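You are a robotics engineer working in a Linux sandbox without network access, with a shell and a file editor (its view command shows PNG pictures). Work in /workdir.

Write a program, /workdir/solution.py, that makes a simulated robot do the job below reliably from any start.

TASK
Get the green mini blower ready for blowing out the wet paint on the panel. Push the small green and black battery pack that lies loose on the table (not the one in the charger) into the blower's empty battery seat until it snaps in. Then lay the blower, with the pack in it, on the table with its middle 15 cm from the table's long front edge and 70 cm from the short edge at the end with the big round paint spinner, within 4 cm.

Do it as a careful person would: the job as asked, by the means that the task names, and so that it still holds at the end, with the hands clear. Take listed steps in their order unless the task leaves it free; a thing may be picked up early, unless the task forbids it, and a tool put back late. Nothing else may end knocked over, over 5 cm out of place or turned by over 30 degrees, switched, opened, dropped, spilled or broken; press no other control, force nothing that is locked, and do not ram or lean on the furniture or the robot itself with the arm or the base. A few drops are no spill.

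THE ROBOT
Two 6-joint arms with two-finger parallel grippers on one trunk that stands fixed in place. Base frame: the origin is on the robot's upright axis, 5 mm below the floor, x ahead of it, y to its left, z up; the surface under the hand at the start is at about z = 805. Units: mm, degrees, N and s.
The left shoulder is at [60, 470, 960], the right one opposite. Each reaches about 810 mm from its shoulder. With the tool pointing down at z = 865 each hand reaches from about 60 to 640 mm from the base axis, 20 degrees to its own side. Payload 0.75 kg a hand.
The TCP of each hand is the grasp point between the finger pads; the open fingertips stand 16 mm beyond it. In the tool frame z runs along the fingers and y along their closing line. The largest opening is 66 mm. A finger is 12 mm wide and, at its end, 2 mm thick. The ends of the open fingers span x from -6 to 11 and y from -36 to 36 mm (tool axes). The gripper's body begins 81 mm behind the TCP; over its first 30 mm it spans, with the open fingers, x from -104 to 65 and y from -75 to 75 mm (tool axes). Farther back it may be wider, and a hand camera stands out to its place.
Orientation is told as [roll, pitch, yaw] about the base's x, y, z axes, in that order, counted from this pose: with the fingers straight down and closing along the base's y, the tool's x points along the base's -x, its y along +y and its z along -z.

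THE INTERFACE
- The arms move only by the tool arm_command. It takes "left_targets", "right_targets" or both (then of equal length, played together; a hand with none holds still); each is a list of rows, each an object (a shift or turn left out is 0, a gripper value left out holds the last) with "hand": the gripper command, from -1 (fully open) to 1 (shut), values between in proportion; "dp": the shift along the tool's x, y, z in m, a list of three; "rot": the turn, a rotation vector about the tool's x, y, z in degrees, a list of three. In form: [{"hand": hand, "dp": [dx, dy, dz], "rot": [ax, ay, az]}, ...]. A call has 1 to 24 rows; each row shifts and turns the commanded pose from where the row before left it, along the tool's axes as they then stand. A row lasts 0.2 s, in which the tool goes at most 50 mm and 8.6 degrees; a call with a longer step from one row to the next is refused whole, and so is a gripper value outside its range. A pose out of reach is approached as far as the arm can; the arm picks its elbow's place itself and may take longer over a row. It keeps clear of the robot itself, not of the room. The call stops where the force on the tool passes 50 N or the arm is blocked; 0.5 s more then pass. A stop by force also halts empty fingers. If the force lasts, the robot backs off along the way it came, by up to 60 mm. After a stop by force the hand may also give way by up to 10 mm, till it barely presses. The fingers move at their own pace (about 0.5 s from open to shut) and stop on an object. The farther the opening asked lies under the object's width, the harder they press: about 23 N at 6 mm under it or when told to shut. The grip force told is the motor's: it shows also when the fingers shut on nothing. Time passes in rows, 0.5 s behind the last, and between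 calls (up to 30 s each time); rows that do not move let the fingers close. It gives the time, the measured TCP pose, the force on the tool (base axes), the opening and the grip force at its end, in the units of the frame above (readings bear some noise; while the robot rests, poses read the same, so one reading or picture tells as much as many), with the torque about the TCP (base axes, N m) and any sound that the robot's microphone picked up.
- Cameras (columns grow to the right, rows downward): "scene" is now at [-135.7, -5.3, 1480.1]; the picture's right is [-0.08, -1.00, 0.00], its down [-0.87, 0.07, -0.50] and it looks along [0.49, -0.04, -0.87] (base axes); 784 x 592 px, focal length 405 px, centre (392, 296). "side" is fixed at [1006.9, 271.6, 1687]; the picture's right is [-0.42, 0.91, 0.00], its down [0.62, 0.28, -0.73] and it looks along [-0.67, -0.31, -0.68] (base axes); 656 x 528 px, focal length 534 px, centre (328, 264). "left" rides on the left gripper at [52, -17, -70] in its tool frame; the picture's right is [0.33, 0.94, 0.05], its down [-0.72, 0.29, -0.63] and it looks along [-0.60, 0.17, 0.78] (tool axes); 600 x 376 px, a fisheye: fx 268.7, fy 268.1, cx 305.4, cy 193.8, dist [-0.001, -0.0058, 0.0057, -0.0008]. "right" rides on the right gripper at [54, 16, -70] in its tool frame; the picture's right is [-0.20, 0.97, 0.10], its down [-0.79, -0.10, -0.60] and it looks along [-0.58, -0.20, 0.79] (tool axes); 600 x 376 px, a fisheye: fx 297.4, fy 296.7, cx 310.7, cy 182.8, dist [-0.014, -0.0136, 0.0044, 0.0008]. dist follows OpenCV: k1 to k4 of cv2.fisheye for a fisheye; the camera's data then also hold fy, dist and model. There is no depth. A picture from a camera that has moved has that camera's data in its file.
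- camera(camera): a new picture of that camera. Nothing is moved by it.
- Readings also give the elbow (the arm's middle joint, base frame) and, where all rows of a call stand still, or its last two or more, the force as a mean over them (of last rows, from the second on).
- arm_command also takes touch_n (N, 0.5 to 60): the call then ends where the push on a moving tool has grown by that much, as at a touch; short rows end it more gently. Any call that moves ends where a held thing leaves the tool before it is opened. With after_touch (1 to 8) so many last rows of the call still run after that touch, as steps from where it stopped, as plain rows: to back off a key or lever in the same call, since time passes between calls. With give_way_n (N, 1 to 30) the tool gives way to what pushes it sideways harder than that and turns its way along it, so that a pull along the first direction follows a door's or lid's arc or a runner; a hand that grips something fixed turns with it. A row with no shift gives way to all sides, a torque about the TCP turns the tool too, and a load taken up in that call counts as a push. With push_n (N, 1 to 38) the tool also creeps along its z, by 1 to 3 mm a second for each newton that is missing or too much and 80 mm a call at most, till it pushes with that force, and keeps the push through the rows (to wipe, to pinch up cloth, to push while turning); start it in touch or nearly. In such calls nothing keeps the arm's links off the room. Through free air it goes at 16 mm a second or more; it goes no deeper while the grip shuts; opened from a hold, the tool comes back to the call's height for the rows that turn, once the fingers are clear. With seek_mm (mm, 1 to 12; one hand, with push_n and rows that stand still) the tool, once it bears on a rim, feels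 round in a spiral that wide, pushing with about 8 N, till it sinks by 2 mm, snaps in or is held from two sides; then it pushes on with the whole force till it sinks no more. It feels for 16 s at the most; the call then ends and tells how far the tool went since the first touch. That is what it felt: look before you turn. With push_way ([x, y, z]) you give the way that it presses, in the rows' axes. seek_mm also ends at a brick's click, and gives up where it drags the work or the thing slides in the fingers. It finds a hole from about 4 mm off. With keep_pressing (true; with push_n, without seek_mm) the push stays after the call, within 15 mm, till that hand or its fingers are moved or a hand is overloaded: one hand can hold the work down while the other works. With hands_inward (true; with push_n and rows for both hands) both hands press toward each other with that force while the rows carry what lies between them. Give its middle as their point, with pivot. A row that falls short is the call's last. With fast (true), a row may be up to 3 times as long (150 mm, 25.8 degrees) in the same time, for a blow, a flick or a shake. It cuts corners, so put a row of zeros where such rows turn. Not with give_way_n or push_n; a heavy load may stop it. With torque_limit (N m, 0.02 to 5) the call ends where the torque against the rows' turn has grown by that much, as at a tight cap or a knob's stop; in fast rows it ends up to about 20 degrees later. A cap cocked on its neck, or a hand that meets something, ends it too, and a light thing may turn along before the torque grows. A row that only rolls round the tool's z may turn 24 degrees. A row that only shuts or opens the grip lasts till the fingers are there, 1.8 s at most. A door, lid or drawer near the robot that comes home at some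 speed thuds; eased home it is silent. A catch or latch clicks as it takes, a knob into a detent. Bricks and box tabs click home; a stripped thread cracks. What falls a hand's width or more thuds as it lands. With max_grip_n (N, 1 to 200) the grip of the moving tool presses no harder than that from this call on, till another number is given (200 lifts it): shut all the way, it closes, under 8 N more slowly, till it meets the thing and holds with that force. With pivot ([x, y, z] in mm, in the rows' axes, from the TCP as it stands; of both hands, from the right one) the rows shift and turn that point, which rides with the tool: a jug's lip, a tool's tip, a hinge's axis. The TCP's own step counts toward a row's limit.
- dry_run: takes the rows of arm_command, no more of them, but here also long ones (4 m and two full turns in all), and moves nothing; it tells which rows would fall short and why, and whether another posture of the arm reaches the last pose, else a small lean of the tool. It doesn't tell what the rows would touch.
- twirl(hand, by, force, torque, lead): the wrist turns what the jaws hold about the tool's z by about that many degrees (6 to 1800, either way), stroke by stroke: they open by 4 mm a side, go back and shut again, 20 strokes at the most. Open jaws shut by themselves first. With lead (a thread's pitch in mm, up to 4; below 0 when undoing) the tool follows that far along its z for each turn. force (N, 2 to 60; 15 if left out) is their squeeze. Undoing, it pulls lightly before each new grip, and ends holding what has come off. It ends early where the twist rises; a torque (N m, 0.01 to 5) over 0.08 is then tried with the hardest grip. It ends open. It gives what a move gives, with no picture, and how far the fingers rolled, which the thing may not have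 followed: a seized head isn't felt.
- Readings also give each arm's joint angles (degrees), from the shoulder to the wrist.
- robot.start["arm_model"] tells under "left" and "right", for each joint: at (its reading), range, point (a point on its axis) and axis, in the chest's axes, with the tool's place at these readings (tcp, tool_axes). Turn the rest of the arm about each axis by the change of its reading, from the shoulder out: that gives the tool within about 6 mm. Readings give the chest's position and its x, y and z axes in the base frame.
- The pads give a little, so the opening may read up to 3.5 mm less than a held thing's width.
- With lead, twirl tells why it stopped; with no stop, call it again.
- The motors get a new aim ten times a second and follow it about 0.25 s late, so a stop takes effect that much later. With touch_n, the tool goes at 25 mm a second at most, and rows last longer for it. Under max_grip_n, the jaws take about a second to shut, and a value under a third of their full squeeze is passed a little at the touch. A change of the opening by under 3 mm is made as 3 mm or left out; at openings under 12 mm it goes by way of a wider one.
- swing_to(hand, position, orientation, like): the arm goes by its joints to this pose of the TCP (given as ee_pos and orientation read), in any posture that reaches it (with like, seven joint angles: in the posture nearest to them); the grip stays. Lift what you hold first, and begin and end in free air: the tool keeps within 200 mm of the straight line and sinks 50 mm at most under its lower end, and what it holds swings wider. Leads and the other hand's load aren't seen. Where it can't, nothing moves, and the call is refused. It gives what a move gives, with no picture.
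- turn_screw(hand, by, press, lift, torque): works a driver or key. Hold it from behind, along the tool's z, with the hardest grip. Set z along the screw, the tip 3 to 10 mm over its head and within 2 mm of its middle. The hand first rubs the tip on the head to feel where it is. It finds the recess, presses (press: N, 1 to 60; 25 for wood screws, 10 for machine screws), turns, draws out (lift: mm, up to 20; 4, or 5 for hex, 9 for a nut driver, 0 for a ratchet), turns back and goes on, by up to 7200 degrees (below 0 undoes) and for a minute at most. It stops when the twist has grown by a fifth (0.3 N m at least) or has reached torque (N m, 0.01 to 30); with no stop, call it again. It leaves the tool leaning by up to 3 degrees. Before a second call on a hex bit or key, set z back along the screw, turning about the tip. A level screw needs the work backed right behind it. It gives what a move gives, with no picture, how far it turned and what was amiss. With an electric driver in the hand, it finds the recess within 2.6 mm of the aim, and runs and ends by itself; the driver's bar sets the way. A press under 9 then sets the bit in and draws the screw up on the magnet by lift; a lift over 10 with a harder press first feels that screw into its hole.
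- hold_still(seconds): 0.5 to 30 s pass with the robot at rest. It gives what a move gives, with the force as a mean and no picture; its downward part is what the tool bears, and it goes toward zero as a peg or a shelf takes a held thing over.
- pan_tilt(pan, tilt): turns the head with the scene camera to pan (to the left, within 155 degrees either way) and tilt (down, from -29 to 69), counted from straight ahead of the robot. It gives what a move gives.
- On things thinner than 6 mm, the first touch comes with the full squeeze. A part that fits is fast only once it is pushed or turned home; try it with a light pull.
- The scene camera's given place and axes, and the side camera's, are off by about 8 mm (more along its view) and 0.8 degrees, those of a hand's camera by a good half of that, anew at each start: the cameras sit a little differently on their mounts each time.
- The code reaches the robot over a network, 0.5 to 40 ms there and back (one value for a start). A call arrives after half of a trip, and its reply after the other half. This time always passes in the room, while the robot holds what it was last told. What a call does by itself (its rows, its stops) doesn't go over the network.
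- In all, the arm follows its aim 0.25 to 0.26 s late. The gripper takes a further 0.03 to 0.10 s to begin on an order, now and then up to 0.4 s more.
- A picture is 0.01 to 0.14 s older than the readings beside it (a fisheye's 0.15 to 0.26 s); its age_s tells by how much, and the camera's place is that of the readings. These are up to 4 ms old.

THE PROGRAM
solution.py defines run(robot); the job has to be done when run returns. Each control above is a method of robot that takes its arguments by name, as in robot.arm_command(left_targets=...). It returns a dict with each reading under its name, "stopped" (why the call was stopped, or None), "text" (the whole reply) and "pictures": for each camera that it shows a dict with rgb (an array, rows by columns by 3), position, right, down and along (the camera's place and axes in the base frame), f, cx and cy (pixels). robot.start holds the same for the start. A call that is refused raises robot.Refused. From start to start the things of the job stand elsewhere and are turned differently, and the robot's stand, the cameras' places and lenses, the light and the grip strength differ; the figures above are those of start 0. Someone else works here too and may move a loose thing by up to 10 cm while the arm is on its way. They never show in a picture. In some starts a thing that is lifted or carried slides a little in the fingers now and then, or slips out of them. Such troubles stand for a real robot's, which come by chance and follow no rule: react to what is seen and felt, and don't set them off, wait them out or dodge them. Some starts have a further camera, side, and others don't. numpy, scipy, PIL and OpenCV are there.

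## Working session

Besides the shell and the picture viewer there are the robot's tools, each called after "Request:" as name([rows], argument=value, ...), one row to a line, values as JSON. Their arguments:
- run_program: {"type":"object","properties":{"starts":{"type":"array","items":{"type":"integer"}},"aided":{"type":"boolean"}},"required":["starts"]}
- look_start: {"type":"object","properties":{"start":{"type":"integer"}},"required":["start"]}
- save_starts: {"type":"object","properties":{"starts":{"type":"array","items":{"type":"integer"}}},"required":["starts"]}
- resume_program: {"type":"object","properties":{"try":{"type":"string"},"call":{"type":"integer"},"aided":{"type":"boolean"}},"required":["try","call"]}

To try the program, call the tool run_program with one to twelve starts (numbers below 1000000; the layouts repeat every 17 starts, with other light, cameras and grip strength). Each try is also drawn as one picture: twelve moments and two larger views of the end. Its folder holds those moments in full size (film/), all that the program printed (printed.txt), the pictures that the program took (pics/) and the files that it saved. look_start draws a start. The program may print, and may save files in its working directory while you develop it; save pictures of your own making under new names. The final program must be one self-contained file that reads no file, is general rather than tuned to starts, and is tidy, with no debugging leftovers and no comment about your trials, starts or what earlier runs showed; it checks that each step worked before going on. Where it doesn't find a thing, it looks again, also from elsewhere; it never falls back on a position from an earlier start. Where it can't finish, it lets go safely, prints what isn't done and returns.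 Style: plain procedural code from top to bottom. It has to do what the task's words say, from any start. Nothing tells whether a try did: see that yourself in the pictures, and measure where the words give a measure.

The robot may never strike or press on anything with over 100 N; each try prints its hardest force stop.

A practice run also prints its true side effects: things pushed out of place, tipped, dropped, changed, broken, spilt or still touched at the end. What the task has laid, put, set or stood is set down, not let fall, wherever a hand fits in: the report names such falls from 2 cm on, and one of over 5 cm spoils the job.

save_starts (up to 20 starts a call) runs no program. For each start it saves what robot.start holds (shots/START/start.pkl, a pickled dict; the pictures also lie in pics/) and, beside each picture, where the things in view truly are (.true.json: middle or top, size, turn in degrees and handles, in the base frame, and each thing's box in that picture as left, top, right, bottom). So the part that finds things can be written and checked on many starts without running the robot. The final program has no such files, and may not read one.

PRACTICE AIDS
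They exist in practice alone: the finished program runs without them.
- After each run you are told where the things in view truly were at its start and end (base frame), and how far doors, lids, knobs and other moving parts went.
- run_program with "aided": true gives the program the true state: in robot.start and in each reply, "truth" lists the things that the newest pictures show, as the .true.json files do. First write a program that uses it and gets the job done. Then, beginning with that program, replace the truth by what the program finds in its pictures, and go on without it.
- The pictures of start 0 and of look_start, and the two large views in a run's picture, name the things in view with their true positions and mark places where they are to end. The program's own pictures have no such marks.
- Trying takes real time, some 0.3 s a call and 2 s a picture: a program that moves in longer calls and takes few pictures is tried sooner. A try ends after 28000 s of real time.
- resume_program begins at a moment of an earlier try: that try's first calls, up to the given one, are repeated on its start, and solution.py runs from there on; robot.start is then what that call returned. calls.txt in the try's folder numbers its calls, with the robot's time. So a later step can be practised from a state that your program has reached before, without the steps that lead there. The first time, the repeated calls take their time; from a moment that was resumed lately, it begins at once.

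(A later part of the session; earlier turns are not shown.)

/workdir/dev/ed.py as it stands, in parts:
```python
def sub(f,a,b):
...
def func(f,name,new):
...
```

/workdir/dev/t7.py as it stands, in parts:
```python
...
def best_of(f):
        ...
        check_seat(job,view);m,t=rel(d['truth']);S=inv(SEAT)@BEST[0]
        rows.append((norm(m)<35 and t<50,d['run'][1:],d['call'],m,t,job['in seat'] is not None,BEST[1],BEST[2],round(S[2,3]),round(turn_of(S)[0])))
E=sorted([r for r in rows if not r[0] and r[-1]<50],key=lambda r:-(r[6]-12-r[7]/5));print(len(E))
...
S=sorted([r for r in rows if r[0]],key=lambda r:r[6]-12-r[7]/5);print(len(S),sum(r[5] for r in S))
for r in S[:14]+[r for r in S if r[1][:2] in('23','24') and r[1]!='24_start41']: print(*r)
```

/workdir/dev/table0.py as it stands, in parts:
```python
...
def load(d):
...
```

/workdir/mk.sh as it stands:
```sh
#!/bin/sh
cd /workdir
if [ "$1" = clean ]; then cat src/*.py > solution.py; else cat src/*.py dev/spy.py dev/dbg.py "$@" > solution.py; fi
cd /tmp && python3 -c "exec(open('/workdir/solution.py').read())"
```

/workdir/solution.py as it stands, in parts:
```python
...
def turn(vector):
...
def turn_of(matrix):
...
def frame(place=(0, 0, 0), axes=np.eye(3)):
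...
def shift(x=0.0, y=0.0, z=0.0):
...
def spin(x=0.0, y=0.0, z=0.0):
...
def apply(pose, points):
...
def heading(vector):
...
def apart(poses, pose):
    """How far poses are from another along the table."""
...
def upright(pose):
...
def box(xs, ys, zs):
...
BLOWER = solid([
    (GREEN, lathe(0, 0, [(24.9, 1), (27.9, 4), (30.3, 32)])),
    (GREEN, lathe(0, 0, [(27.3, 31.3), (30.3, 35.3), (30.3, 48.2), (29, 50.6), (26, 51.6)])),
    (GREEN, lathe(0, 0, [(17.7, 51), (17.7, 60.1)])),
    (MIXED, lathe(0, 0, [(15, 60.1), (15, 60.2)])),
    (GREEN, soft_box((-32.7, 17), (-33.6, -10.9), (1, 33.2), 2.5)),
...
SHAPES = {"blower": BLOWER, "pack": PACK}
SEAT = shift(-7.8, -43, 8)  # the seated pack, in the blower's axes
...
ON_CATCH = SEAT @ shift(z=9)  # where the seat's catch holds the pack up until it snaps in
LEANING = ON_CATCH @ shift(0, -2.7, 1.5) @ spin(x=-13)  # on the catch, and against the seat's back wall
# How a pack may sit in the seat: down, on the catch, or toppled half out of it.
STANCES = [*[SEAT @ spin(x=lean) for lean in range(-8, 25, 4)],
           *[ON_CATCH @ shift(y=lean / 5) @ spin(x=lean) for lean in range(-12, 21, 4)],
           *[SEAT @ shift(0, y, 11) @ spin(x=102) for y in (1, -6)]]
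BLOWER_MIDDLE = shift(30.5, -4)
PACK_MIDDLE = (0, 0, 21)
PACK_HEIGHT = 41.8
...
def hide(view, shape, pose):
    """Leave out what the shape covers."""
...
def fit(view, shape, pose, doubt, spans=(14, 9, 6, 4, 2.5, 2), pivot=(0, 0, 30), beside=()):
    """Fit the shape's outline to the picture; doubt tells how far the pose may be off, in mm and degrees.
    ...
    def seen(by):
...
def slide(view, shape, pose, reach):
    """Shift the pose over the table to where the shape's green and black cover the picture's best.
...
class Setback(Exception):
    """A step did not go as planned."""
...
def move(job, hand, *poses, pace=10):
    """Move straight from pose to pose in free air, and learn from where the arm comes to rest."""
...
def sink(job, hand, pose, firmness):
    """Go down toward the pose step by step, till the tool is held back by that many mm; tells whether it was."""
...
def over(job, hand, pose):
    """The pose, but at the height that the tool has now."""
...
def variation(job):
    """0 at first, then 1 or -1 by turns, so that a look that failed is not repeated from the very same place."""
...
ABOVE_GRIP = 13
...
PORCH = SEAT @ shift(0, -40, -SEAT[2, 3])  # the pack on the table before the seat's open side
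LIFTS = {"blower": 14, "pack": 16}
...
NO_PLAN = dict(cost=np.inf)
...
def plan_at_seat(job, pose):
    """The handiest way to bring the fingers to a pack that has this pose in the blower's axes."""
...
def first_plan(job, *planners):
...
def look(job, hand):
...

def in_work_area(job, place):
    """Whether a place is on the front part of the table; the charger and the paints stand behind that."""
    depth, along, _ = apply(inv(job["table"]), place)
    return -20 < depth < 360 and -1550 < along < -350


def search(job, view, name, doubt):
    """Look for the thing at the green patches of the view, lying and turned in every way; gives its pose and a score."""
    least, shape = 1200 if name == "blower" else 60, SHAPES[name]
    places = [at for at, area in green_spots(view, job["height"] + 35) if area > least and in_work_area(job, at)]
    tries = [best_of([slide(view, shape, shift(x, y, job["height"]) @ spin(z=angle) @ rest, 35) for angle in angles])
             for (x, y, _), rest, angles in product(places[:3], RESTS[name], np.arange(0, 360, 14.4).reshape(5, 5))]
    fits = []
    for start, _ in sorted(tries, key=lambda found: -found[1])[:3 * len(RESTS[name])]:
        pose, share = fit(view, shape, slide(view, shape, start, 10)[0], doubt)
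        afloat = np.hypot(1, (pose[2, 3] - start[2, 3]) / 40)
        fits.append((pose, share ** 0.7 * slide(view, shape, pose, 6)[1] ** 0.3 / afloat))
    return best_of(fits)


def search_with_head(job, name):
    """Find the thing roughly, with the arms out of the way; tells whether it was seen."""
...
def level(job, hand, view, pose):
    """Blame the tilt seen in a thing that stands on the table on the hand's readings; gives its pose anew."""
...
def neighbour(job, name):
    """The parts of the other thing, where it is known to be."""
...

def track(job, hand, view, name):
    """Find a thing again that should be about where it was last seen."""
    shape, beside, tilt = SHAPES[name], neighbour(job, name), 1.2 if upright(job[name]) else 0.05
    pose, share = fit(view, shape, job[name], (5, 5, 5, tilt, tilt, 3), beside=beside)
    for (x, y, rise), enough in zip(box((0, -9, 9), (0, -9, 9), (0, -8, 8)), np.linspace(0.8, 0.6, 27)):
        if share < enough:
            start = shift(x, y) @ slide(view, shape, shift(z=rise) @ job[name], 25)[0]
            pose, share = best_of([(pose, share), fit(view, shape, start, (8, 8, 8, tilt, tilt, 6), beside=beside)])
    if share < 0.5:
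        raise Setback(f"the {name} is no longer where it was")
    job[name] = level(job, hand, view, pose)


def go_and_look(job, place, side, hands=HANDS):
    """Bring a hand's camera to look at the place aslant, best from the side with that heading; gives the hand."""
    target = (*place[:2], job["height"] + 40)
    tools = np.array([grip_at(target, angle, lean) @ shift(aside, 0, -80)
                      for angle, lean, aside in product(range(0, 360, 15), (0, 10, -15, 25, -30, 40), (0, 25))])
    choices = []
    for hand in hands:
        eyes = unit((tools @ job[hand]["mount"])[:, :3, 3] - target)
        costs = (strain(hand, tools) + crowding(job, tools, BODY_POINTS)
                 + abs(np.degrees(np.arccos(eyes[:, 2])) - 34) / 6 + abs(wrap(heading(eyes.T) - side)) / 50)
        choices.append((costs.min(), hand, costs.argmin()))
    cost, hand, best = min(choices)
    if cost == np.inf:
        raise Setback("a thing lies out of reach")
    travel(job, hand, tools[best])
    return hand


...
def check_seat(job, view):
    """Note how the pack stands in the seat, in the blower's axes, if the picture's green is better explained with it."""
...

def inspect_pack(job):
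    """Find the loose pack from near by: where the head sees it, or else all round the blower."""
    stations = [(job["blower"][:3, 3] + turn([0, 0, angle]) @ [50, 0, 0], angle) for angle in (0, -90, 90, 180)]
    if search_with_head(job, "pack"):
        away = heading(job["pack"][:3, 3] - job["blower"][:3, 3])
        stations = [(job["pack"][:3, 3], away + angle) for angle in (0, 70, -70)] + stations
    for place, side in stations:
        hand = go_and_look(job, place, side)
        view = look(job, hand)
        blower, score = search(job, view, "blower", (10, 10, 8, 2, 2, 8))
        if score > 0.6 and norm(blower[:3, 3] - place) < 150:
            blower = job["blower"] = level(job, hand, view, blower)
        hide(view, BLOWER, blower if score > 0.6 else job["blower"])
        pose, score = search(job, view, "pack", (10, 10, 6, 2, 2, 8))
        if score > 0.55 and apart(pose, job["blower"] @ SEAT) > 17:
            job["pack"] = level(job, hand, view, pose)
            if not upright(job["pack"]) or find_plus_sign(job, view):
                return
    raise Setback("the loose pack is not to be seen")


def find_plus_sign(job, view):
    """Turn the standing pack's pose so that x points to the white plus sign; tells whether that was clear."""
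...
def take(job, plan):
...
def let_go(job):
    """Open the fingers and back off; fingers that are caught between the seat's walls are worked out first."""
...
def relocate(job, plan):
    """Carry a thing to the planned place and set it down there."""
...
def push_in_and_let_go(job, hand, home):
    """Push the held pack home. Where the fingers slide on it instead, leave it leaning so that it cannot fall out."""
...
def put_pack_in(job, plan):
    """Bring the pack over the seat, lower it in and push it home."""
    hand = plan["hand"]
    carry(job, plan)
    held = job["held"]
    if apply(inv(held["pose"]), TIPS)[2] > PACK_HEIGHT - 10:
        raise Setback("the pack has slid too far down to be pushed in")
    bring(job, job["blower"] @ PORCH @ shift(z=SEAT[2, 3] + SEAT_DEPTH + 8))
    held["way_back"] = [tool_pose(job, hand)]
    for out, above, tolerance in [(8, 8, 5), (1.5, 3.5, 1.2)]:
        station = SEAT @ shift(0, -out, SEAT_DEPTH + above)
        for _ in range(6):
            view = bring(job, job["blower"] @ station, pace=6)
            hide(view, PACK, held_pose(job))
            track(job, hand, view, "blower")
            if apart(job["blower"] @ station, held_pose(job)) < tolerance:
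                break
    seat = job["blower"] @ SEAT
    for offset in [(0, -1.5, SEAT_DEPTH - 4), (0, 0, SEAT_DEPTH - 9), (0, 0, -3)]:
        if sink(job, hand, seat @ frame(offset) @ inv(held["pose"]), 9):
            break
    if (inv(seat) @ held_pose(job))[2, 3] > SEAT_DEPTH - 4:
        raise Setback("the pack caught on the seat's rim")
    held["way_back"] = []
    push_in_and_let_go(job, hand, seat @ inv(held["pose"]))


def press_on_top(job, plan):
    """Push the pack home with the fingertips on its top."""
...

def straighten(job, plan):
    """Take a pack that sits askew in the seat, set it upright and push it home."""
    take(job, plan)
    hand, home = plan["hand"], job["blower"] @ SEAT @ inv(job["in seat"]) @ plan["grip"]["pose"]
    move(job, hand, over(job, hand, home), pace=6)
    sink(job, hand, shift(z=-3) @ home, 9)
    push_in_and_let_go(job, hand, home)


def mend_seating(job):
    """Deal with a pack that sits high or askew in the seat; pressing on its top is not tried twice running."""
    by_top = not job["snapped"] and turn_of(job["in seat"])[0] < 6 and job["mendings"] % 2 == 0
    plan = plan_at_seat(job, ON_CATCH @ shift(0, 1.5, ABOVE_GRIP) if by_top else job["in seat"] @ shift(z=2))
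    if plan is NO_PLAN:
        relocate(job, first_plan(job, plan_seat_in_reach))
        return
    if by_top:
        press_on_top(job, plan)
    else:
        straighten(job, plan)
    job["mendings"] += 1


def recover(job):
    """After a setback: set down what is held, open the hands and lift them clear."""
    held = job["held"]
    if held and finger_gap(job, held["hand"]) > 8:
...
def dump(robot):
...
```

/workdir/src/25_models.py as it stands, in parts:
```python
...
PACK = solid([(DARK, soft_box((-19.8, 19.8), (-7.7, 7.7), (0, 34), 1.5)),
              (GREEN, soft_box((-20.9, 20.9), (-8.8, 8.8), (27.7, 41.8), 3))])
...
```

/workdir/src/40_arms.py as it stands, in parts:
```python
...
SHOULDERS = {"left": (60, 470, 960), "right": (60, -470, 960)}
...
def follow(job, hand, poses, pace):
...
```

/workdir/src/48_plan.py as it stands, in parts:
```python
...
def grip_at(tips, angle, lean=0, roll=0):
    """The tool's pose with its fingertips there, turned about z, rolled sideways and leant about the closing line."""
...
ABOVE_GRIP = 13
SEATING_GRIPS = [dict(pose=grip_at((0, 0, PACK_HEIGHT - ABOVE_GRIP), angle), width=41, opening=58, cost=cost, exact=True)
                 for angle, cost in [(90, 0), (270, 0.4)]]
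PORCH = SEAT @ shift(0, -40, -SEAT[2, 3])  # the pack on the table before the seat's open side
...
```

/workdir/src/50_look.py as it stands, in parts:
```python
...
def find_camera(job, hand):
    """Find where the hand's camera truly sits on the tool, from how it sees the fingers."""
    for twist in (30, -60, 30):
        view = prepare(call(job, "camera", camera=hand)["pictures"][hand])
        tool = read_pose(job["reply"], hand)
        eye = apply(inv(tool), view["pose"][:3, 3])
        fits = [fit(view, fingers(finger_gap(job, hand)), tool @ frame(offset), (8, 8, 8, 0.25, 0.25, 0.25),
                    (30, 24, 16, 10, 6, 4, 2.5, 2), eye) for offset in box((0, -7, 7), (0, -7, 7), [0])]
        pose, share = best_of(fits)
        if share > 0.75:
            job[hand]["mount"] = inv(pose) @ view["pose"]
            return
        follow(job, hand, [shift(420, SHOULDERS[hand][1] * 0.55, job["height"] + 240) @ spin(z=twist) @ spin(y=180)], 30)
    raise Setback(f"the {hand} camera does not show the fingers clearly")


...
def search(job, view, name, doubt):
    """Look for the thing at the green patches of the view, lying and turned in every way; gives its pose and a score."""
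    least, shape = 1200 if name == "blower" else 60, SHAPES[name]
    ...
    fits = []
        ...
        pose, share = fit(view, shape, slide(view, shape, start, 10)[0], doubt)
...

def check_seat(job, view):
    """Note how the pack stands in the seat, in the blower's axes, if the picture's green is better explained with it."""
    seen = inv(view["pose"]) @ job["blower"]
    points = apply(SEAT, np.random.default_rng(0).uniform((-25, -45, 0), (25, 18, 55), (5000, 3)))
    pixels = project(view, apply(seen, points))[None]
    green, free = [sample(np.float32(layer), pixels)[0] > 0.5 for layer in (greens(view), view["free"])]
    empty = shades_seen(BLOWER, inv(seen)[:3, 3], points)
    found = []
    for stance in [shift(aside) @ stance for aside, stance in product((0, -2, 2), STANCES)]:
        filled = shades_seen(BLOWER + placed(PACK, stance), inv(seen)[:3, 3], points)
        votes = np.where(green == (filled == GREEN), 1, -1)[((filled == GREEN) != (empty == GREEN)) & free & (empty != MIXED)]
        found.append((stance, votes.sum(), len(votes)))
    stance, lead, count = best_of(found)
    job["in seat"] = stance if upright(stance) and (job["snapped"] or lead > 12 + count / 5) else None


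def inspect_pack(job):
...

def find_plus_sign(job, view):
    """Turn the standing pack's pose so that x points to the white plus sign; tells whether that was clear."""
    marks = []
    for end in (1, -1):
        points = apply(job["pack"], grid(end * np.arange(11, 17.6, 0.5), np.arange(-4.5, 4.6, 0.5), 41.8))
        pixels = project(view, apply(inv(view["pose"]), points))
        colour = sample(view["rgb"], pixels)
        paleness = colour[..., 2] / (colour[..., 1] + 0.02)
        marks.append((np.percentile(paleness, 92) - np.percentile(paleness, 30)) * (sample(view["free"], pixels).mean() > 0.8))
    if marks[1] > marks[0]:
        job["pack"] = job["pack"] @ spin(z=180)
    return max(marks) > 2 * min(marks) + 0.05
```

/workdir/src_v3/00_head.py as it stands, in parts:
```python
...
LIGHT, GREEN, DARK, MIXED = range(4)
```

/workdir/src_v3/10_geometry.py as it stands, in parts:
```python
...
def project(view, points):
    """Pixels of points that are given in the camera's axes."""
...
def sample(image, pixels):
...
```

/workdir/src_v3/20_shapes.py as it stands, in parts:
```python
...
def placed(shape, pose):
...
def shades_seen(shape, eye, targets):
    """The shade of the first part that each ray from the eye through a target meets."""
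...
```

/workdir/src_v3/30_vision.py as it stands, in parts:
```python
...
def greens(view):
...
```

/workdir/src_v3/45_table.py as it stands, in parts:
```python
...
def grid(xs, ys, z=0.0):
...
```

View /workdir/m1.png

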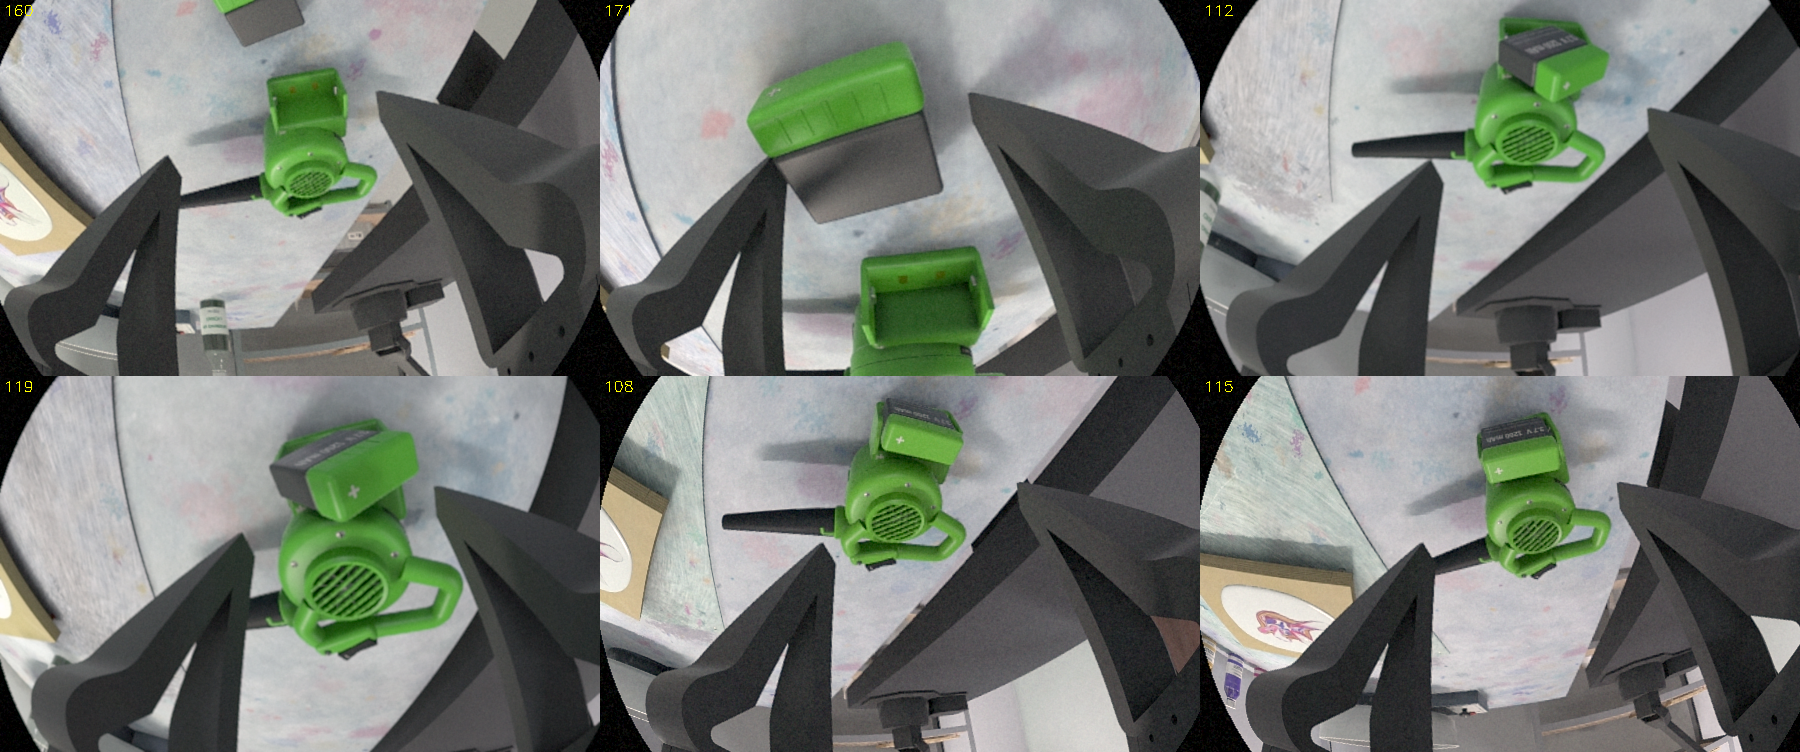

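```bash
cd /workdir && python3 - <<'E'
exec(open('dev/ed.py').read())
sub('25','''# How a pack may sit in the seat: down, on the catch, or toppled half out of it.
STANCES = [*[SEAT @ spin(x=lean) for lean in range(-8, 25, 4)],
           *[ON_CATCH @ shift(y=lean / 5) @ spin(x=lean) for lean in range(-12, 21, 4)],
''','''# How a pack may sit in the seat: down, too far out, on the catch, cocked on an end wall, or toppled half out.
STANCES = [*[SEAT @ spin(x=lean) for lean in range(-8, 25, 4)],
           *[SEAT @ shift(y=y) for y in (-4.5, -8)],
           *[ON_CATCH @ shift(y=lean / 5) @ spin(x=lean) for lean in range(-12, 21, 4)],
           *[SEAT @ shift(-10.5 * side, y, 16.5) @ spin(y=38 * side) for side, y in product((1, -1), (0, -4))],
''')
func('60','straighten','''
def straighten(job, plan):
    """Take a pack that has snapped in askew, set it upright and push it home."""
    take(job, plan)
    hand, home = plan["hand"], job["blower"] @ SEAT @ inv(job["in seat"]) @ plan["grip"]["pose"]
    move(job, hand, over(job, hand, home), pace=6)
    push_in_and_let_go(job, hand, home)


def take_out(job, plan):
    """Take a pack that sits loose in the seat and stand it on the table again."""
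    take(job, plan)
    hand, grip = plan["hand"], inv(job["in seat"]) @ plan["grip"]["pose"]
    way = [shift(z=8) @ job["in seat"], shift(0, -25, 12) @ job["in seat"], PORCH @ shift(z=LIFTS["pack"])]
    move(job, hand, *(job["blower"] @ way @ grip), pace=6)
    sink(job, hand, job["blower"] @ PORCH @ shift(z=-25) @ grip, 5)
    let_go(job)
''')
func('60','mend_seating','''
def mend_seating(job):
    """Deal with a pack that sits high or askew in the seat; pressing on its top is not tried twice running."""
    top = apply(inv(SEAT) @ job["in seat"], (0, 0, PACK_HEIGHT))
    by_top = not job["snapped"] and abs(top[0]) < 4 and top[1] > -4 and job["mendings"] % 2 == 0
    plan = plan_at_seat(job, ON_CATCH @ shift(0, 1.5, ABOVE_GRIP) if by_top else job["in seat"] @ shift(z=2))
    if plan is NO_PLAN:
        relocate(job, first_plan(job, plan_seat_in_reach))
        return
    job["mendings"] += 1
    if by_top:
        press_on_top(job, plan)
    elif job["snapped"]:
        straighten(job, plan)
    else:
        take_out(job, plan)
''')
sub('60','[(8, 8, 5), (1.5, 3.5, 1.2)]','[(13, 7, 3), (1.5, 3.5, 1.2)]')
func('50','track','''
def track(job, hand, view, name):
    """Find a thing again that should be about where it was last seen."""
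    shape, beside, tilt = SHAPES[name], neighbour(job, name), 1.2 if upright(job[name]) else 0.05
    fits = [fit_resting(view, shape, job[name], (5, 5, 5, tilt, tilt, 3), beside)]
    for (x, y, rise), enough in zip(box((0, -9, 9), (0, -9, 9), (0, -8, 8)), np.linspace(0.8, 0.6, 27)):
        if best_of(fits)[1] < enough:
            start = shift(x, y) @ slide(view, shape, shift(z=rise) @ job[name], 25)[0]
            fits.append(fit_resting(view, shape, start, (8, 8, 8, tilt, tilt, 6), beside))
    pose, share = best_of(fits)
    if share < 0.5:
        raise Setback(f"the {name} is no longer where it was")
    job[name] = level(job, hand, view, pose)
''')
sub('50','''        pose, share = fit(view, shape, slide(view, shape, start, 10)[0], doubt)
        afloat = np.hypot(1, (pose[2, 3] - start[2, 3]) / 40)
        fits.append((pose, share ** 0.7 * slide(view, shape, pose, 6)[1] ** 0.3 / afloat))''','''        pose, share = fit_resting(view, shape, slide(view, shape, start, 10)[0], doubt)
        fits.append((pose, share ** 0.7 * slide(view, shape, pose, 6)[1] ** 0.3))''')
sub('50','''def in_work_area(''','''def fit_resting(view, shape, start, doubt, beside=()):
    """Fit a thing that rests on the table: the farther it would float or sink, the less the fit counts."""
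    pose, share = fit(view, shape, start, doubt, beside=beside)
    return pose, share / (1 + abs((pose[2, 3] - start[2, 3]) / 30) ** 3)


def in_work_area(''')
sub('50','(0, 10, -15, 25, -30, 40), (0, 25))','(0, 10, -15, 25, -30, 40), (20, 35))')
func('50','inspect_pack','''
def inspect_pack(job):
    """Find the loose pack from near by: where the head sees it, or else all round the blower."""
    stations = [(job["blower"][:3, 3] + turn([0, 0, angle]) @ [70, 0, 0], angle) for angle in (0, -90, 90, 180)]
    if search_with_head(job, "pack"):
        place = apply(job["pack"], PACK_MIDDLE)
        stations = [(place, heading(place - job["blower"][:3, 3]) + angle) for angle in (0, 70, -70)] + stations
    for (place, side), enough in zip(stations, np.linspace(0.78, 0.55, len(stations))):
        hand = go_and_look(job, place, side + 20 * variation(job))
        view = look(job, hand)
        blower, score = search(job, view, "blower", (10, 10, 8, 2, 2, 8))
        if score > 0.6 and norm(blower[:3, 3] - place) < 150:
            blower = job["blower"] = level(job, hand, view, blower)
        hide(view, BLOWER, blower if score > 0.6 else job["blower"])
        pose, score = search(job, view, "pack", (10, 10, 6, 2, 2, 8))
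        if score > enough and apart(pose @ frame(PACK_MIDDLE), job["blower"] @ SEAT) > 15:
            job["pack"] = level(job, hand, view, pose)
            if not upright(job["pack"]) or find_plus_sign(job, view):
                return
    raise Setback("the loose pack is not to be seen")
''')
E
cat > dev/collect3.py <<'E'
"""collect3.py RUN... : replay whole debug builds (with their test hooks) and save the views given to check_seat."""
import sys,pickle,os,numpy as np
os.makedirs('/tmp/rp',exist_ok=True);os.chdir('/tmp/rp')
for run_ in sys.argv[1:]:
    L=pickle.load(open(f'/workdir/runs/{run_}/log.pkl','rb'))
    G={};exec(open(f'/workdir/runs/{run_}/solution.py').read(),G);D=[]
    class Stop(BaseException): pass
    class Fake:
        start=L[0][2];i=0
        class Refused(Exception): pass
        def __getattr__(s,name):
            def f(**k):
                s.i+=1
                if s.i>=len(L) or L[s.i][0]!=name or s.i>last: raise Stop
                return L[s.i][2]
            return f
    last=max([int(l.split()[0]) for l in open(f'/workdir/runs/{run_}/trace.txt') if l.split()[1:2]==['seat']][:9])
    R=Fake();c=G['check_seat'];G['dump']=lambda r:None;G['print']=lambda *a,**k:None
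    def cs(job,view):
        D.append(dict(run=run_,call=R.i,pic=list(L[R.i][2]['pictures'].values())[0],pose=view['pose'].copy(),free=view['free']>0,blower=job['blower'].copy(),truth=L[R.i][2].get('truth'),snapped=job['snapped']));return c(job,view)
    G['check_seat']=cs
    try: G['run'](R)
    except Stop: pass
    pickle.dump(D,open(f'/workdir/data/{run_}.pkl','wb'));print(run_,len(D),R.i,last)
E
(python3 dev/collect3.py 029_start53 029_start55 024_start42 & python3 dev/collect3.py 029_start54 028_start47 024_start40 028_start43; wait)
python3 - <<'E'
s=open('/workdir/dev/t7.py').read()
s=s.replace("round(S[2,3]),round(turn_of(S)[0])","S[:3,3].round(),round(turn_of(S)[1]),round(turn_of(S)[0])").replace("in('23','24') and r[1]!='24_start41'","in('28','29') or r[1] in('24_start42','24_start40')").replace('S[:14]','S[:4]').replace('E[:8]','E[:4]')
s+="print(sorted(set((r[4],r[-1],r[-2],int(r[-3][1]),int(r[-3][2])) for r in S if r[3][2]<1)))\n"
open('/workdir/dev/t7.py','w').write(s)
E
python3 dev/t7.py
```

```text
029_start53 9 299 297
029_start55 9 322 320
024_start42 9 282 280
029_start54 9 246 244
028_start47 9 254 252
024_start40 6 215 213
028_start43 9 306 304
110
False 28_start47 232 [ 1. -3. 12.] 50 False 1116 1332 [12. -4. 16.] -38 0
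False 29_start54 244 [ 2. -4. 14.] 57 False 172 228 [10. -4. 16.] -38 0
False 16_start19 21 [215. 288.  -8.] 0 False 5 9 [2. 4. 9.] 0 20
False 16_start19 72 [ -86. -188.   -8.] 0 False 1 3 [0. 0. 0.] 0 24
99 83
True 24_start41 381 [-1. -2.  8.] 9 True 78 214 [0. 2. 9.] 0 12
True 24_start42 241 [-0. -2.  0.] 7 True 112 350 [0. 0. 0.] 0 4
True 24_start41 466 [-1. -2.  8.] 9 True 87 223 [0. 2. 9.] 0 12
True 24_start41 437 [-1. -2.  8.] 9 True 110 188 [0. 3. 9.] 0 16
True 24_start42 241 [-0. -2.  0.] 7 True 112 350 [0. 0. 0.] 0 4
True 24_start42 280 [-0. -1.  0.] 7 True 158 322 [0. 0. 0.] 0 4
True 24_start40 174 [-1.  0. -0.] 0 True 341 375 [0. 0. 0.] 0 4
True 29_start55 108 [ 1. -5.  0.] 0 True 368 502 [ 0. -8.  0.] 0 0
True 29_start54 180 [-1. -3. 12.] 42 False 364 406 [10. -4. 16.] -38 0
True 24_start40 213 [-1.  1. -0.] 0 True 457 581 [0. 0. 0.] 0 0
True 29_start55 320 [-1. -4.  0.] 0 True 463 583 [-2. -4.  0.] 0 0
True 29_start55 201 [-1. -4.  0.] 0 True 465 571 [-2. -4.  0.] 0 0
True 29_start55 281 [-1. -4.  0.] 0 True 488 678 [-2. -4.  0.] 0 0
True 29_start55 241 [-1. -4.  0.] 0 True 476 614 [-2. -4.  0.] 0 0
True 29_start55 162 [-1. -4.  0.] 0 True 506 654 [ 0. -4.  0.] 0 0
True 29_start53 257 [-2.  0. 12.] 38 False 530 678 [12.  0. 16.] -38 0
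True 29_start54 153 [-2. -2. 12.] 38 False 574 754 [ 8. -4. 16.] -38 0
True 29_start54 222 [-5. -3. 12.] 34 False 550 576 [10. -4. 16.] -38 0
True 29_start54 201 [-4. -3. 12.] 34 False 562 596 [ 8. -4. 16.] -38 0
True 29_start54 113 [-2. -1. 12.] 38 False 594 702 [12.  0. 16.] -38 0
True 29_start53 154 [-3. -2. 12.] 38 False 589 643 [10. -4. 16.] -38 0
True 28_start47 144 [-3. -2. 12.] 38 False 666 772 [ 8. -4. 16.] -38 0
True 28_start47 183 [-2. -3. 12.] 38 False 674 788 [ 8. -4. 16.] -38 0
True 24_start40 138 [-0.  2.  8.] 7 True 832 932 [ 0. -2.  9.] 0 -8
True 24_start42 204 [-0.  1.  8.] 8 True 818 846 [ 0. -2.  9.] 0 -8
True 29_start53 181 [-3. -2. 12.] 38 False 1038 1198 [10. -4. 16.] -38 0
True 29_start53 297 [-3. -0. 12.] 38 False 1075 1151 [12.  0. 16.] -38 0
True 29_start53 219 [-3. -2. 12.] 38 False 1247 1403 [10. -4. 16.] -38 0
True 28_start47 211 [-2. -2. 12.] 39 False 1247 1293 [10. -4. 16.] -38 0
True 29_start53 112 [-3. -3. 12.] 38 False 1384 1442 [10. -4. 16.] -38 0
True 28_start47 108 [-2. -3. 12.] 39 False 1388 1406 [10. -4. 16.] -38 0
[(0, 0, 0, -8, 0), (0, 0, 0, -4, 0), (0, 0, 0, 0, 0), (0, 4, 0, 0, 0), (1, 0, 0, 0, 0), (1, 0, 38, -4, 16), (1, 4, 0, 0, 0), (2, 0, 0, 0, 0), (7, -4, 0, 0, 0), (7, 4, 0, 0, 0)]
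```

```bash
cd /workdir && python3 - <<'E'
exec(open('dev/ed.py').read())
sub('25','''# How a pack may sit in the seat: down, too far out, on the catch, cocked on an end wall, or toppled half out.
STANCES = [*[SEAT @ spin(x=lean) for lean in range(-8, 25, 4)],
           *[SEAT @ shift(y=y) for y in (-4.5, -8)],
           *[ON_CATCH @ shift(y=lean / 5) @ spin(x=lean) for lean in range(-12, 21, 4)],
           *[SEAT @ shift(-10.5 * side, y, 16.5) @ spin(y=38 * side) for side, y in product((1, -1), (0, -4))],
           *[SEAT @ shift(0, y, 11) @ spin(x=102) for y in (1, -6)]]
''','''HOME_STANCES = [SEAT @ spin(x=lean) for lean in range(-8, 25, 4)]
# A pack that is not home may stand too far out or on the catch, be cocked on an end wall, or lie toppled half out.
LOOSE_STANCES = [*[SEAT @ shift(y=y) for y in (-4.5, -8)],
                 *[ON_CATCH @ shift(y=lean / 5) @ spin(x=lean) for lean in range(-12, 21, 4)],
                 *[SEAT @ shift(-10.5 * side, y, 16.5) @ spin(y=38 * side) for side, y in product((1, -1), (0, -4))],
                 *[SEAT @ shift(0, y, 11) @ spin(x=102) for y in (1, -6)]]
''')
func('50','check_seat','''
def check_seat(job, view):
    """Note how the pack stands in the seat, in the blower's axes, if it explains the picture's green better."""
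    seen = inv(view["pose"]) @ job["blower"]
    points = apply(SEAT, np.random.default_rng(0).uniform((-32, -45, 0), (32, 18, 60), (7000, 3)))
    pixels = project(view, apply(seen, points))[None]
    green, free = [sample(np.float32(layer), pixels)[0] > 0.5 for layer in (greens(view), view["free"])]
    empty = shades_seen(BLOWER, inv(seen)[:3, 3], points)
    stances, found = HOME_STANCES if job["snapped"] else HOME_STANCES + LOOSE_STANCES, []
    for stance in [shift(aside) @ stance for aside, stance in product((0, -2, 2), stances)]:
        filled = shades_seen(BLOWER + placed(PACK, stance), inv(seen)[:3, 3], points)
        telling = ((filled == GREEN) != (empty == GREEN)) & free & (empty != MIXED)
        found.append((stance, np.where(green == (filled == GREEN), 1, -1)[telling].sum(), telling.sum()))
    stance, lead, count = best_of(found)
    job["in seat"] = stance if stance[2, 2] > 0.7 and (job["snapped"] or lead > 12 + count / 5) else None
''')
func('50','find_plus_sign','''
def find_plus_sign(job, view):
    """Turn the standing pack's pose so that x points to the white plus sign; tells whether that was clear."""
    marks = []
    for end in (1, -1):
        points = apply(job["pack"], grid(end * np.arange(11, 17.6, 0.5), np.arange(-4.5, 4.6, 0.5), PACK_HEIGHT))
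        pixels = project(view, apply(inv(view["pose"]), points))
        colour, in_sight = sample(view["rgb"], pixels), sample(view["free"], pixels).mean() > 0.8
        paleness = colour[..., 2] / (colour[..., 1] + 0.02)
        marks.append((np.percentile(paleness, 92) - np.percentile(paleness, 30)) * in_sight)
    if marks[1] > marks[0]:
        job["pack"] = job["pack"] @ spin(z=180)
    return max(marks) > 2 * min(marks) + 0.05
''')
sub('50','''        follow(job, hand, [shift(420, SHOULDERS[hand][1] * 0.55, job["height"] + 240) @ spin(z=twist) @ spin(y=180)], 30)''',
'''        elsewhere = shift(420, SHOULDERS[hand][1] * 0.55, job["height"] + 240) @ spin(z=twist) @ spin(y=180)
        follow(job, hand, [elsewhere], 30)''')
sub('50','Look for the thing at the green patches of the view, lying and turned in every way; gives its pose and a score.','Look for the thing at the view\'s green patches, lying and turned in every way; gives its pose and a score.')
sub('48','''SEATING_GRIPS = [dict(pose=grip_at((0, 0, PACK_HEIGHT - ABOVE_GRIP), angle), width=41, opening=58, cost=cost, exact=True)
                 for angle, cost in [(90, 0), (270, 0.4)]]''','''SEATING_GRIPS = [dict(pose=grip_at((0, 0, PACK_HEIGHT - ABOVE_GRIP), angle), width=41, opening=58, cost=cost,
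                      exact=True) for angle, cost in [(90, 0), (270, 0.4)]]''')
E
awk 'length>120{print FILENAME": "FNR": "length}' src/*.py; python3 dev/t7.py | sed -n '1,12p;$p'; python3 dev/t6.py track 19 22 25 14 18 | tail -12; ./mk.sh dev/drop.py
```

```text
110
False 28_start47 232 [ 1. -3. 12.] 50 True 1290 1590 [12. -4. 16.] -38 0
False 29_start54 244 [ 2. -4. 14.] 57 True 193 281 [10. -4. 16.] -38 0
False 24_start41 22 [-229.   -3.   -8.] 0 False 5 7 [ 8.  0. 16.] -38 0
False 16_start18 154 [ 39. -72.  -8.] 0 False 5 11 [-2.  4.  9.] 0 20
99 99
True 24_start42 241 [-0. -2.  0.] 7 True 141 387 [0. 0. 0.] 0 4
True 24_start41 381 [-1. -2.  8.] 9 True 143 269 [0. 2. 9.] 0 12
True 24_start42 280 [-0. -1.  0.] 7 True 164 336 [0. 0. 0.] 0 4
True 16_start30 346 [-0. -2. -0.] 1 True 138 190 [-10.  -4.  16.] 38 0
True 24_start42 241 [-0. -2.  0.] 7 True 141 387 [0. 0. 0.] 0 4
True 24_start42 280 [-0. -1.  0.] 7 True 164 336 [0. 0. 0.] 0 4
[(0, 0, 0, -4, 0), (0, 0, 0, 0, 0), (0, 4, 0, 0, 0), (1, 0, 0, 0, 0), (1, 0, 38, -4, 16), (1, 4, 0, 0, 0), (2, 0, 0, 0, 0), (7, 0, 0, 0, 0), (7, 4, 0, 0, 0)]
19 891 pack hand 0.80 -> 0.92 [369.7 -33.1 811.4] [89.8 -6.6 -6.6] [7.4 0.9] moved 0.8
19 894 pack hand 0.67 -> 0.73 [370.  -33.9 810.8] [89.8 -7.  -7. ] [8.  2.1] moved 1.3
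19 896 pack hand 0.74 -> 0.83 [368.5 -34.8 809.2] [89.8 -6.8 -6.8] [6.3 2.8] moved 0.3
19 898 pack hand 0.58 -> 0.59 [370.  -33.4 804.9] [89.8 -6.8 -6.8] [5.9 2.4] moved 3.5
19 944 pack hand 0.63 -> 0.83 [377.8 -27.9 811.3] [ 89.3 -13.1 -13.1] [0.9 4.4] 
22 85 pack hand 0.87 -> 0.99 [ 401.5 -178.3  802.7] [  0.    0.  -56.8] [2. 2.] moved 0.0
25 135 pack hand 0.90 -> 1.00 [ 368.1 -253.5  795.7] [  0.    0.  -99.9] [-2.5 -1.8] moved 0.0
14 81 pack hand 0.85 -> 1.00 [ 427.3 -281.7  790.7] [ -0.    0.  -52.2] [3.  1.9] moved 0.4
14 196 blower hand 0.27 -> 0.98 [ 404.3 -155.5  784.8] [-0.   0.  24.1] [3.2 2.7] 
14 209 blower hand 0.29 -> 0.99 [ 404.5 -155.5  784.5] [-0.   0.  24.1] [3.2 2.5] 
18 99 blower hand 0.80 -> 0.89 [488.    4.2 803.8] [ -0.   -0.  -42.8] [ 0.5 -2.9] moved 0.0
18 138 pack hand 0.86 -> 0.95 [ 506.7 -227.6  806.1] [  0.    0.  -83.4] [-0.3 -3.3] moved 0.0
```

Request:
run_program(starts=[50,53,54,55,47], aided=true)

```text
start 50: the program ran to its end; ended at 698 s after 450 calls; force stops 0; side effects: none; picture: runs/030_start50/film.png
truly, at the start (base frame, mm): mini blower middle [410.0, 83.0, 832.0], turned -103.0 degrees; pouring table front top [386.0, 42.0, 802.0], turned -87.0 degrees; bottle cap middle [441.0, 525.0, 984.0], turned -2.0 degrees; battery pack middle [415.0, -141.0, 823.0], turned -108.0 degrees; blower impeller middle [420.0, 112.0, 857.0], turned to -0.0 degrees (shut 0.0, open 360.0); blower switch middle [458.0, 99.0, 856.0], turned to 8.0 degrees (shut 8.0, open -8.0); washing-up liquid bottle middle [441.0, 525.0, 896.0], turned -2.0 degrees
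truly, at the end (base frame, mm): mini blower middle [401.0, 264.0, 832.0], turned 55.0 degrees; pouring table front top [386.0, 42.0, 802.0], turned -87.0 degrees; bottle cap middle [441.0, 525.0, 984.0], turned -2.0 degrees; washing-up liquid bottle middle [441.0, 525.0, 896.0], turned -2.0 degrees; blower switch middle [350.0, 267.0, 856.0], turned to 8.0 degrees (shut 8.0, open -8.0); blower impeller middle [380.0, 241.0, 857.0], turned to 0.0 degrees (shut 0.0, open 360.0)
truly, parts that move: blower impeller turns from 0 (shut) to 360 (open) degrees: -0 at the start, -0 to -0 on the way, 0 at the end; blower switch turns from 8 (shut) to -8 (open) degrees: 8 at the start, 8 to 8 on the way, 8 at the end
Setback: the blower is no longer where it was
Setback: test drop
Setback: the pack has slid too far down to be pushed in
The pack is snapped in and the blower lies on its place.

start 53: the program ran to its end; ended at 818 s after 506 calls; force stops 0; side effects: none; picture: runs/030_start53/film.png
truly, at the start (base frame, mm): mini blower middle [282.0, 44.0, 837.0], turned -134.0 degrees; pouring table front top [325.0, -62.0, 807.0], turned -89.0 degrees; blower impeller middle [306.0, 63.0, 862.0], turned to -0.0 degrees (shut 0.0, open 360.0); blower switch middle [332.0, 32.0, 861.0], turned to 8.0 degrees (shut 8.0, open -8.0); battery pack middle [338.0, -256.0, 828.0], turned -107.0 degrees; bottle cap middle [687.0, 270.0, 989.0], turned -89.0 degrees; washing-up liquid bottle middle [687.0, 270.0, 901.0], turned -89.0 degrees
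truly, at the end (base frame, mm): mini blower middle [346.0, 169.0, 837.0], turned 36.0 degrees; pouring table front top [325.0, -62.0, 807.0], turned -89.0 degrees; blower switch middle [299.0, 188.0, 861.0], turned to 8.0 degrees (shut 8.0, open -8.0)
truly, parts that move: blower impeller turns from 0 (shut) to 360 (open) degrees: -0 at the start, -0 to -0 on the way, -0 at the end; blower switch turns from 8 (shut) to -8 (open) degrees: 8 at the start, 8 to 8 on the way, 8 at the end; spinner speed dial turns from 0 (shut) to 180 (open) degrees: 0 at the start, 0 to 0 on the way, 0 at the end
Setback: the blower has been moved
Setback: stopped in row 5 (right hand): the held thing left the tool; the commanded pose is now the measured one
Setback: stopped in row 9 (right hand): the held thing left the tool; the commanded pose is now the measured one
Setback: test drop
Setback: stopped in row 8 (right hand): the held thing left the tool; the commanded pose is now the measured one
The pack is snapped in and the blower lies on its place.

start 54: the program ran to its end; ended at 439 s after 289 calls; force stops 0; side effects: none; picture: runs/030_start54/film.png
truly, at the start (base frame, mm): mini blower middle [396.0, 56.0, 822.0], turned -172.0 degrees; pouring table front top [425.0, 7.0, 792.0], turned -84.0 degrees; battery pack middle [466.0, -174.0, 813.0], turned -68.0 degrees; blower switch middle [429.0, 17.0, 846.0], turned to 8.0 degrees (shut 8.0, open -8.0); blower impeller middle [427.0, 57.0, 847.0], turned to -0.0 degrees (shut 0.0, open 360.0); bottle cap middle [572.0, 448.0, 969.0], turned -105.0 degrees; pouring medium bottle middle [572.0, 448.0, 883.0], turned -105.0 degrees; crimson paint pot middle [691.0, -298.0, 816.0],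 turned -24.0 degrees; crimson paint lid middle [691.0, -298.0, 797.0], turned -24.0 degrees
truly, at the end (base frame, mm): mini blower middle [435.0, 228.0, 822.0], turned 126.0 degrees; pouring table front top [425.0, 7.0, 792.0], turned -84.0 degrees; bottle cap middle [572.0, 448.0, 969.0], turned -105.0 degrees
truly, parts that move: blower switch turns from 8 (shut) to -8 (open) degrees: 8 at the start, 8 to 8 on the way, 8 at the end; blower impeller turns from 0 (shut) to 360 (open) degrees: -0 at the start, -0 to -0 on the way, -0 at the end; spinner speed dial turns from 0 (shut) to 180 (open) degrees: 0 at the start, 0 to 0 on the way, 0 at the end
Setback: test drop
The pack is snapped in and the blower lies on its place.

start 55: the program ran to its end; ended at 528 s after 347 calls; force stops 0; side effects: none; picture: runs/030_start55/film.png
truly, at the start (base frame, mm): mini blower middle [347.0, -42.0, 837.0], turned 99.0 degrees; pouring table front top [346.0, -101.0, 807.0], turned -90.0 degrees; battery pack middle [364.0, -296.0, 828.0], turned -128.0 degrees; blower switch middle [308.0, -75.0, 861.0], turned to 8.0 degrees (shut 8.0, open -8.0); blower impeller middle [348.0, -73.0, 862.0], turned to -0.0 degrees (shut 0.0, open 360.0); crimson paint pot middle [577.0, -433.0, 831.0], turned -30.0 degrees; crimson paint lid middle [577.0, -433.0, 812.0], turned -30.0 degrees; thin white paint pot middle [674.0, -433.0, 832.0], turned 40.0 degrees; white paint cup middle [557.0, -588.0, 857.0], turned -90.0 degrees; thin white paint lid middle [674.0, -433.0, 812.0], turned 40.0 degrees; wet painted panel middle [676.0, -45.0, 824.0], turned -116.0 degrees
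truly, at the end (base frame, mm): mini blower middle [379.0, 118.0, 837.0], turned 46.0 degrees; pouring table front top [346.0, -101.0, 807.0], turned -90.0 degrees
truly, parts that move: blower switch turns from 8 (shut) to -8 (open) degrees: 8 at the start, 8 to 8 on the way, 8 at the end; blower impeller turns from 0 (shut) to 360 (open) degrees: -0 at the start, -0 to -0 on the way, 0 at the end
Setback: the right hand does not come to rest at the blower
Setback: test drop
The pack is snapped in and the blower lies on its place.

start 47: the program ran to its end; ended at 367 s after 245 calls; force stops 0; side effects: none; picture: runs/030_start47/film.png
truly, at the start (base frame, mm): mini blower middle [371.0, -60.0, 840.0], turned 108.0 degrees; pouring table front top [362.0, -37.0, 809.0], turned -91.0 degrees; blower switch middle [338.0, -98.0, 863.0], turned to 8.0 degrees (shut 8.0, open -8.0); blower impeller middle [377.0, -90.0, 865.0], turned to -0.0 degrees (shut 0.0, open 360.0); battery pack middle [370.0, -213.0, 830.0], turned -42.0 degrees; crimson paint pot middle [590.0, -371.0, 833.0], turned -31.0 degrees
truly, at the end (base frame, mm): mini blower middle [391.0, 187.0, 840.0], turned -1.0 degrees; pouring table front top [362.0, -37.0, 809.0], turned -91.0 degrees; bottle cap middle [406.0, 553.0, 987.0], turned 60.0 degrees; pouring medium bottle middle [406.0, 553.0, 901.0], turned 60.0 degrees; blower switch middle [366.0, 231.0, 863.0], turned to 8.0 degrees (shut 8.0, open -8.0); blower impeller middle [361.0, 192.0, 865.0], turned to -0.0 degrees (shut 0.0, open 360.0)
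truly, parts that move: blower switch turns from 8 (shut) to -8 (open) degrees: 8 at the start, 8 to 8 on the way, 8 at the end; blower impeller turns from 0 (shut) to 360 (open) degrees: -0 at the start, -0 to -0 on the way, -0 at the end
Setback: test drop
The pack is snapped in and the blower lies on its place.
```

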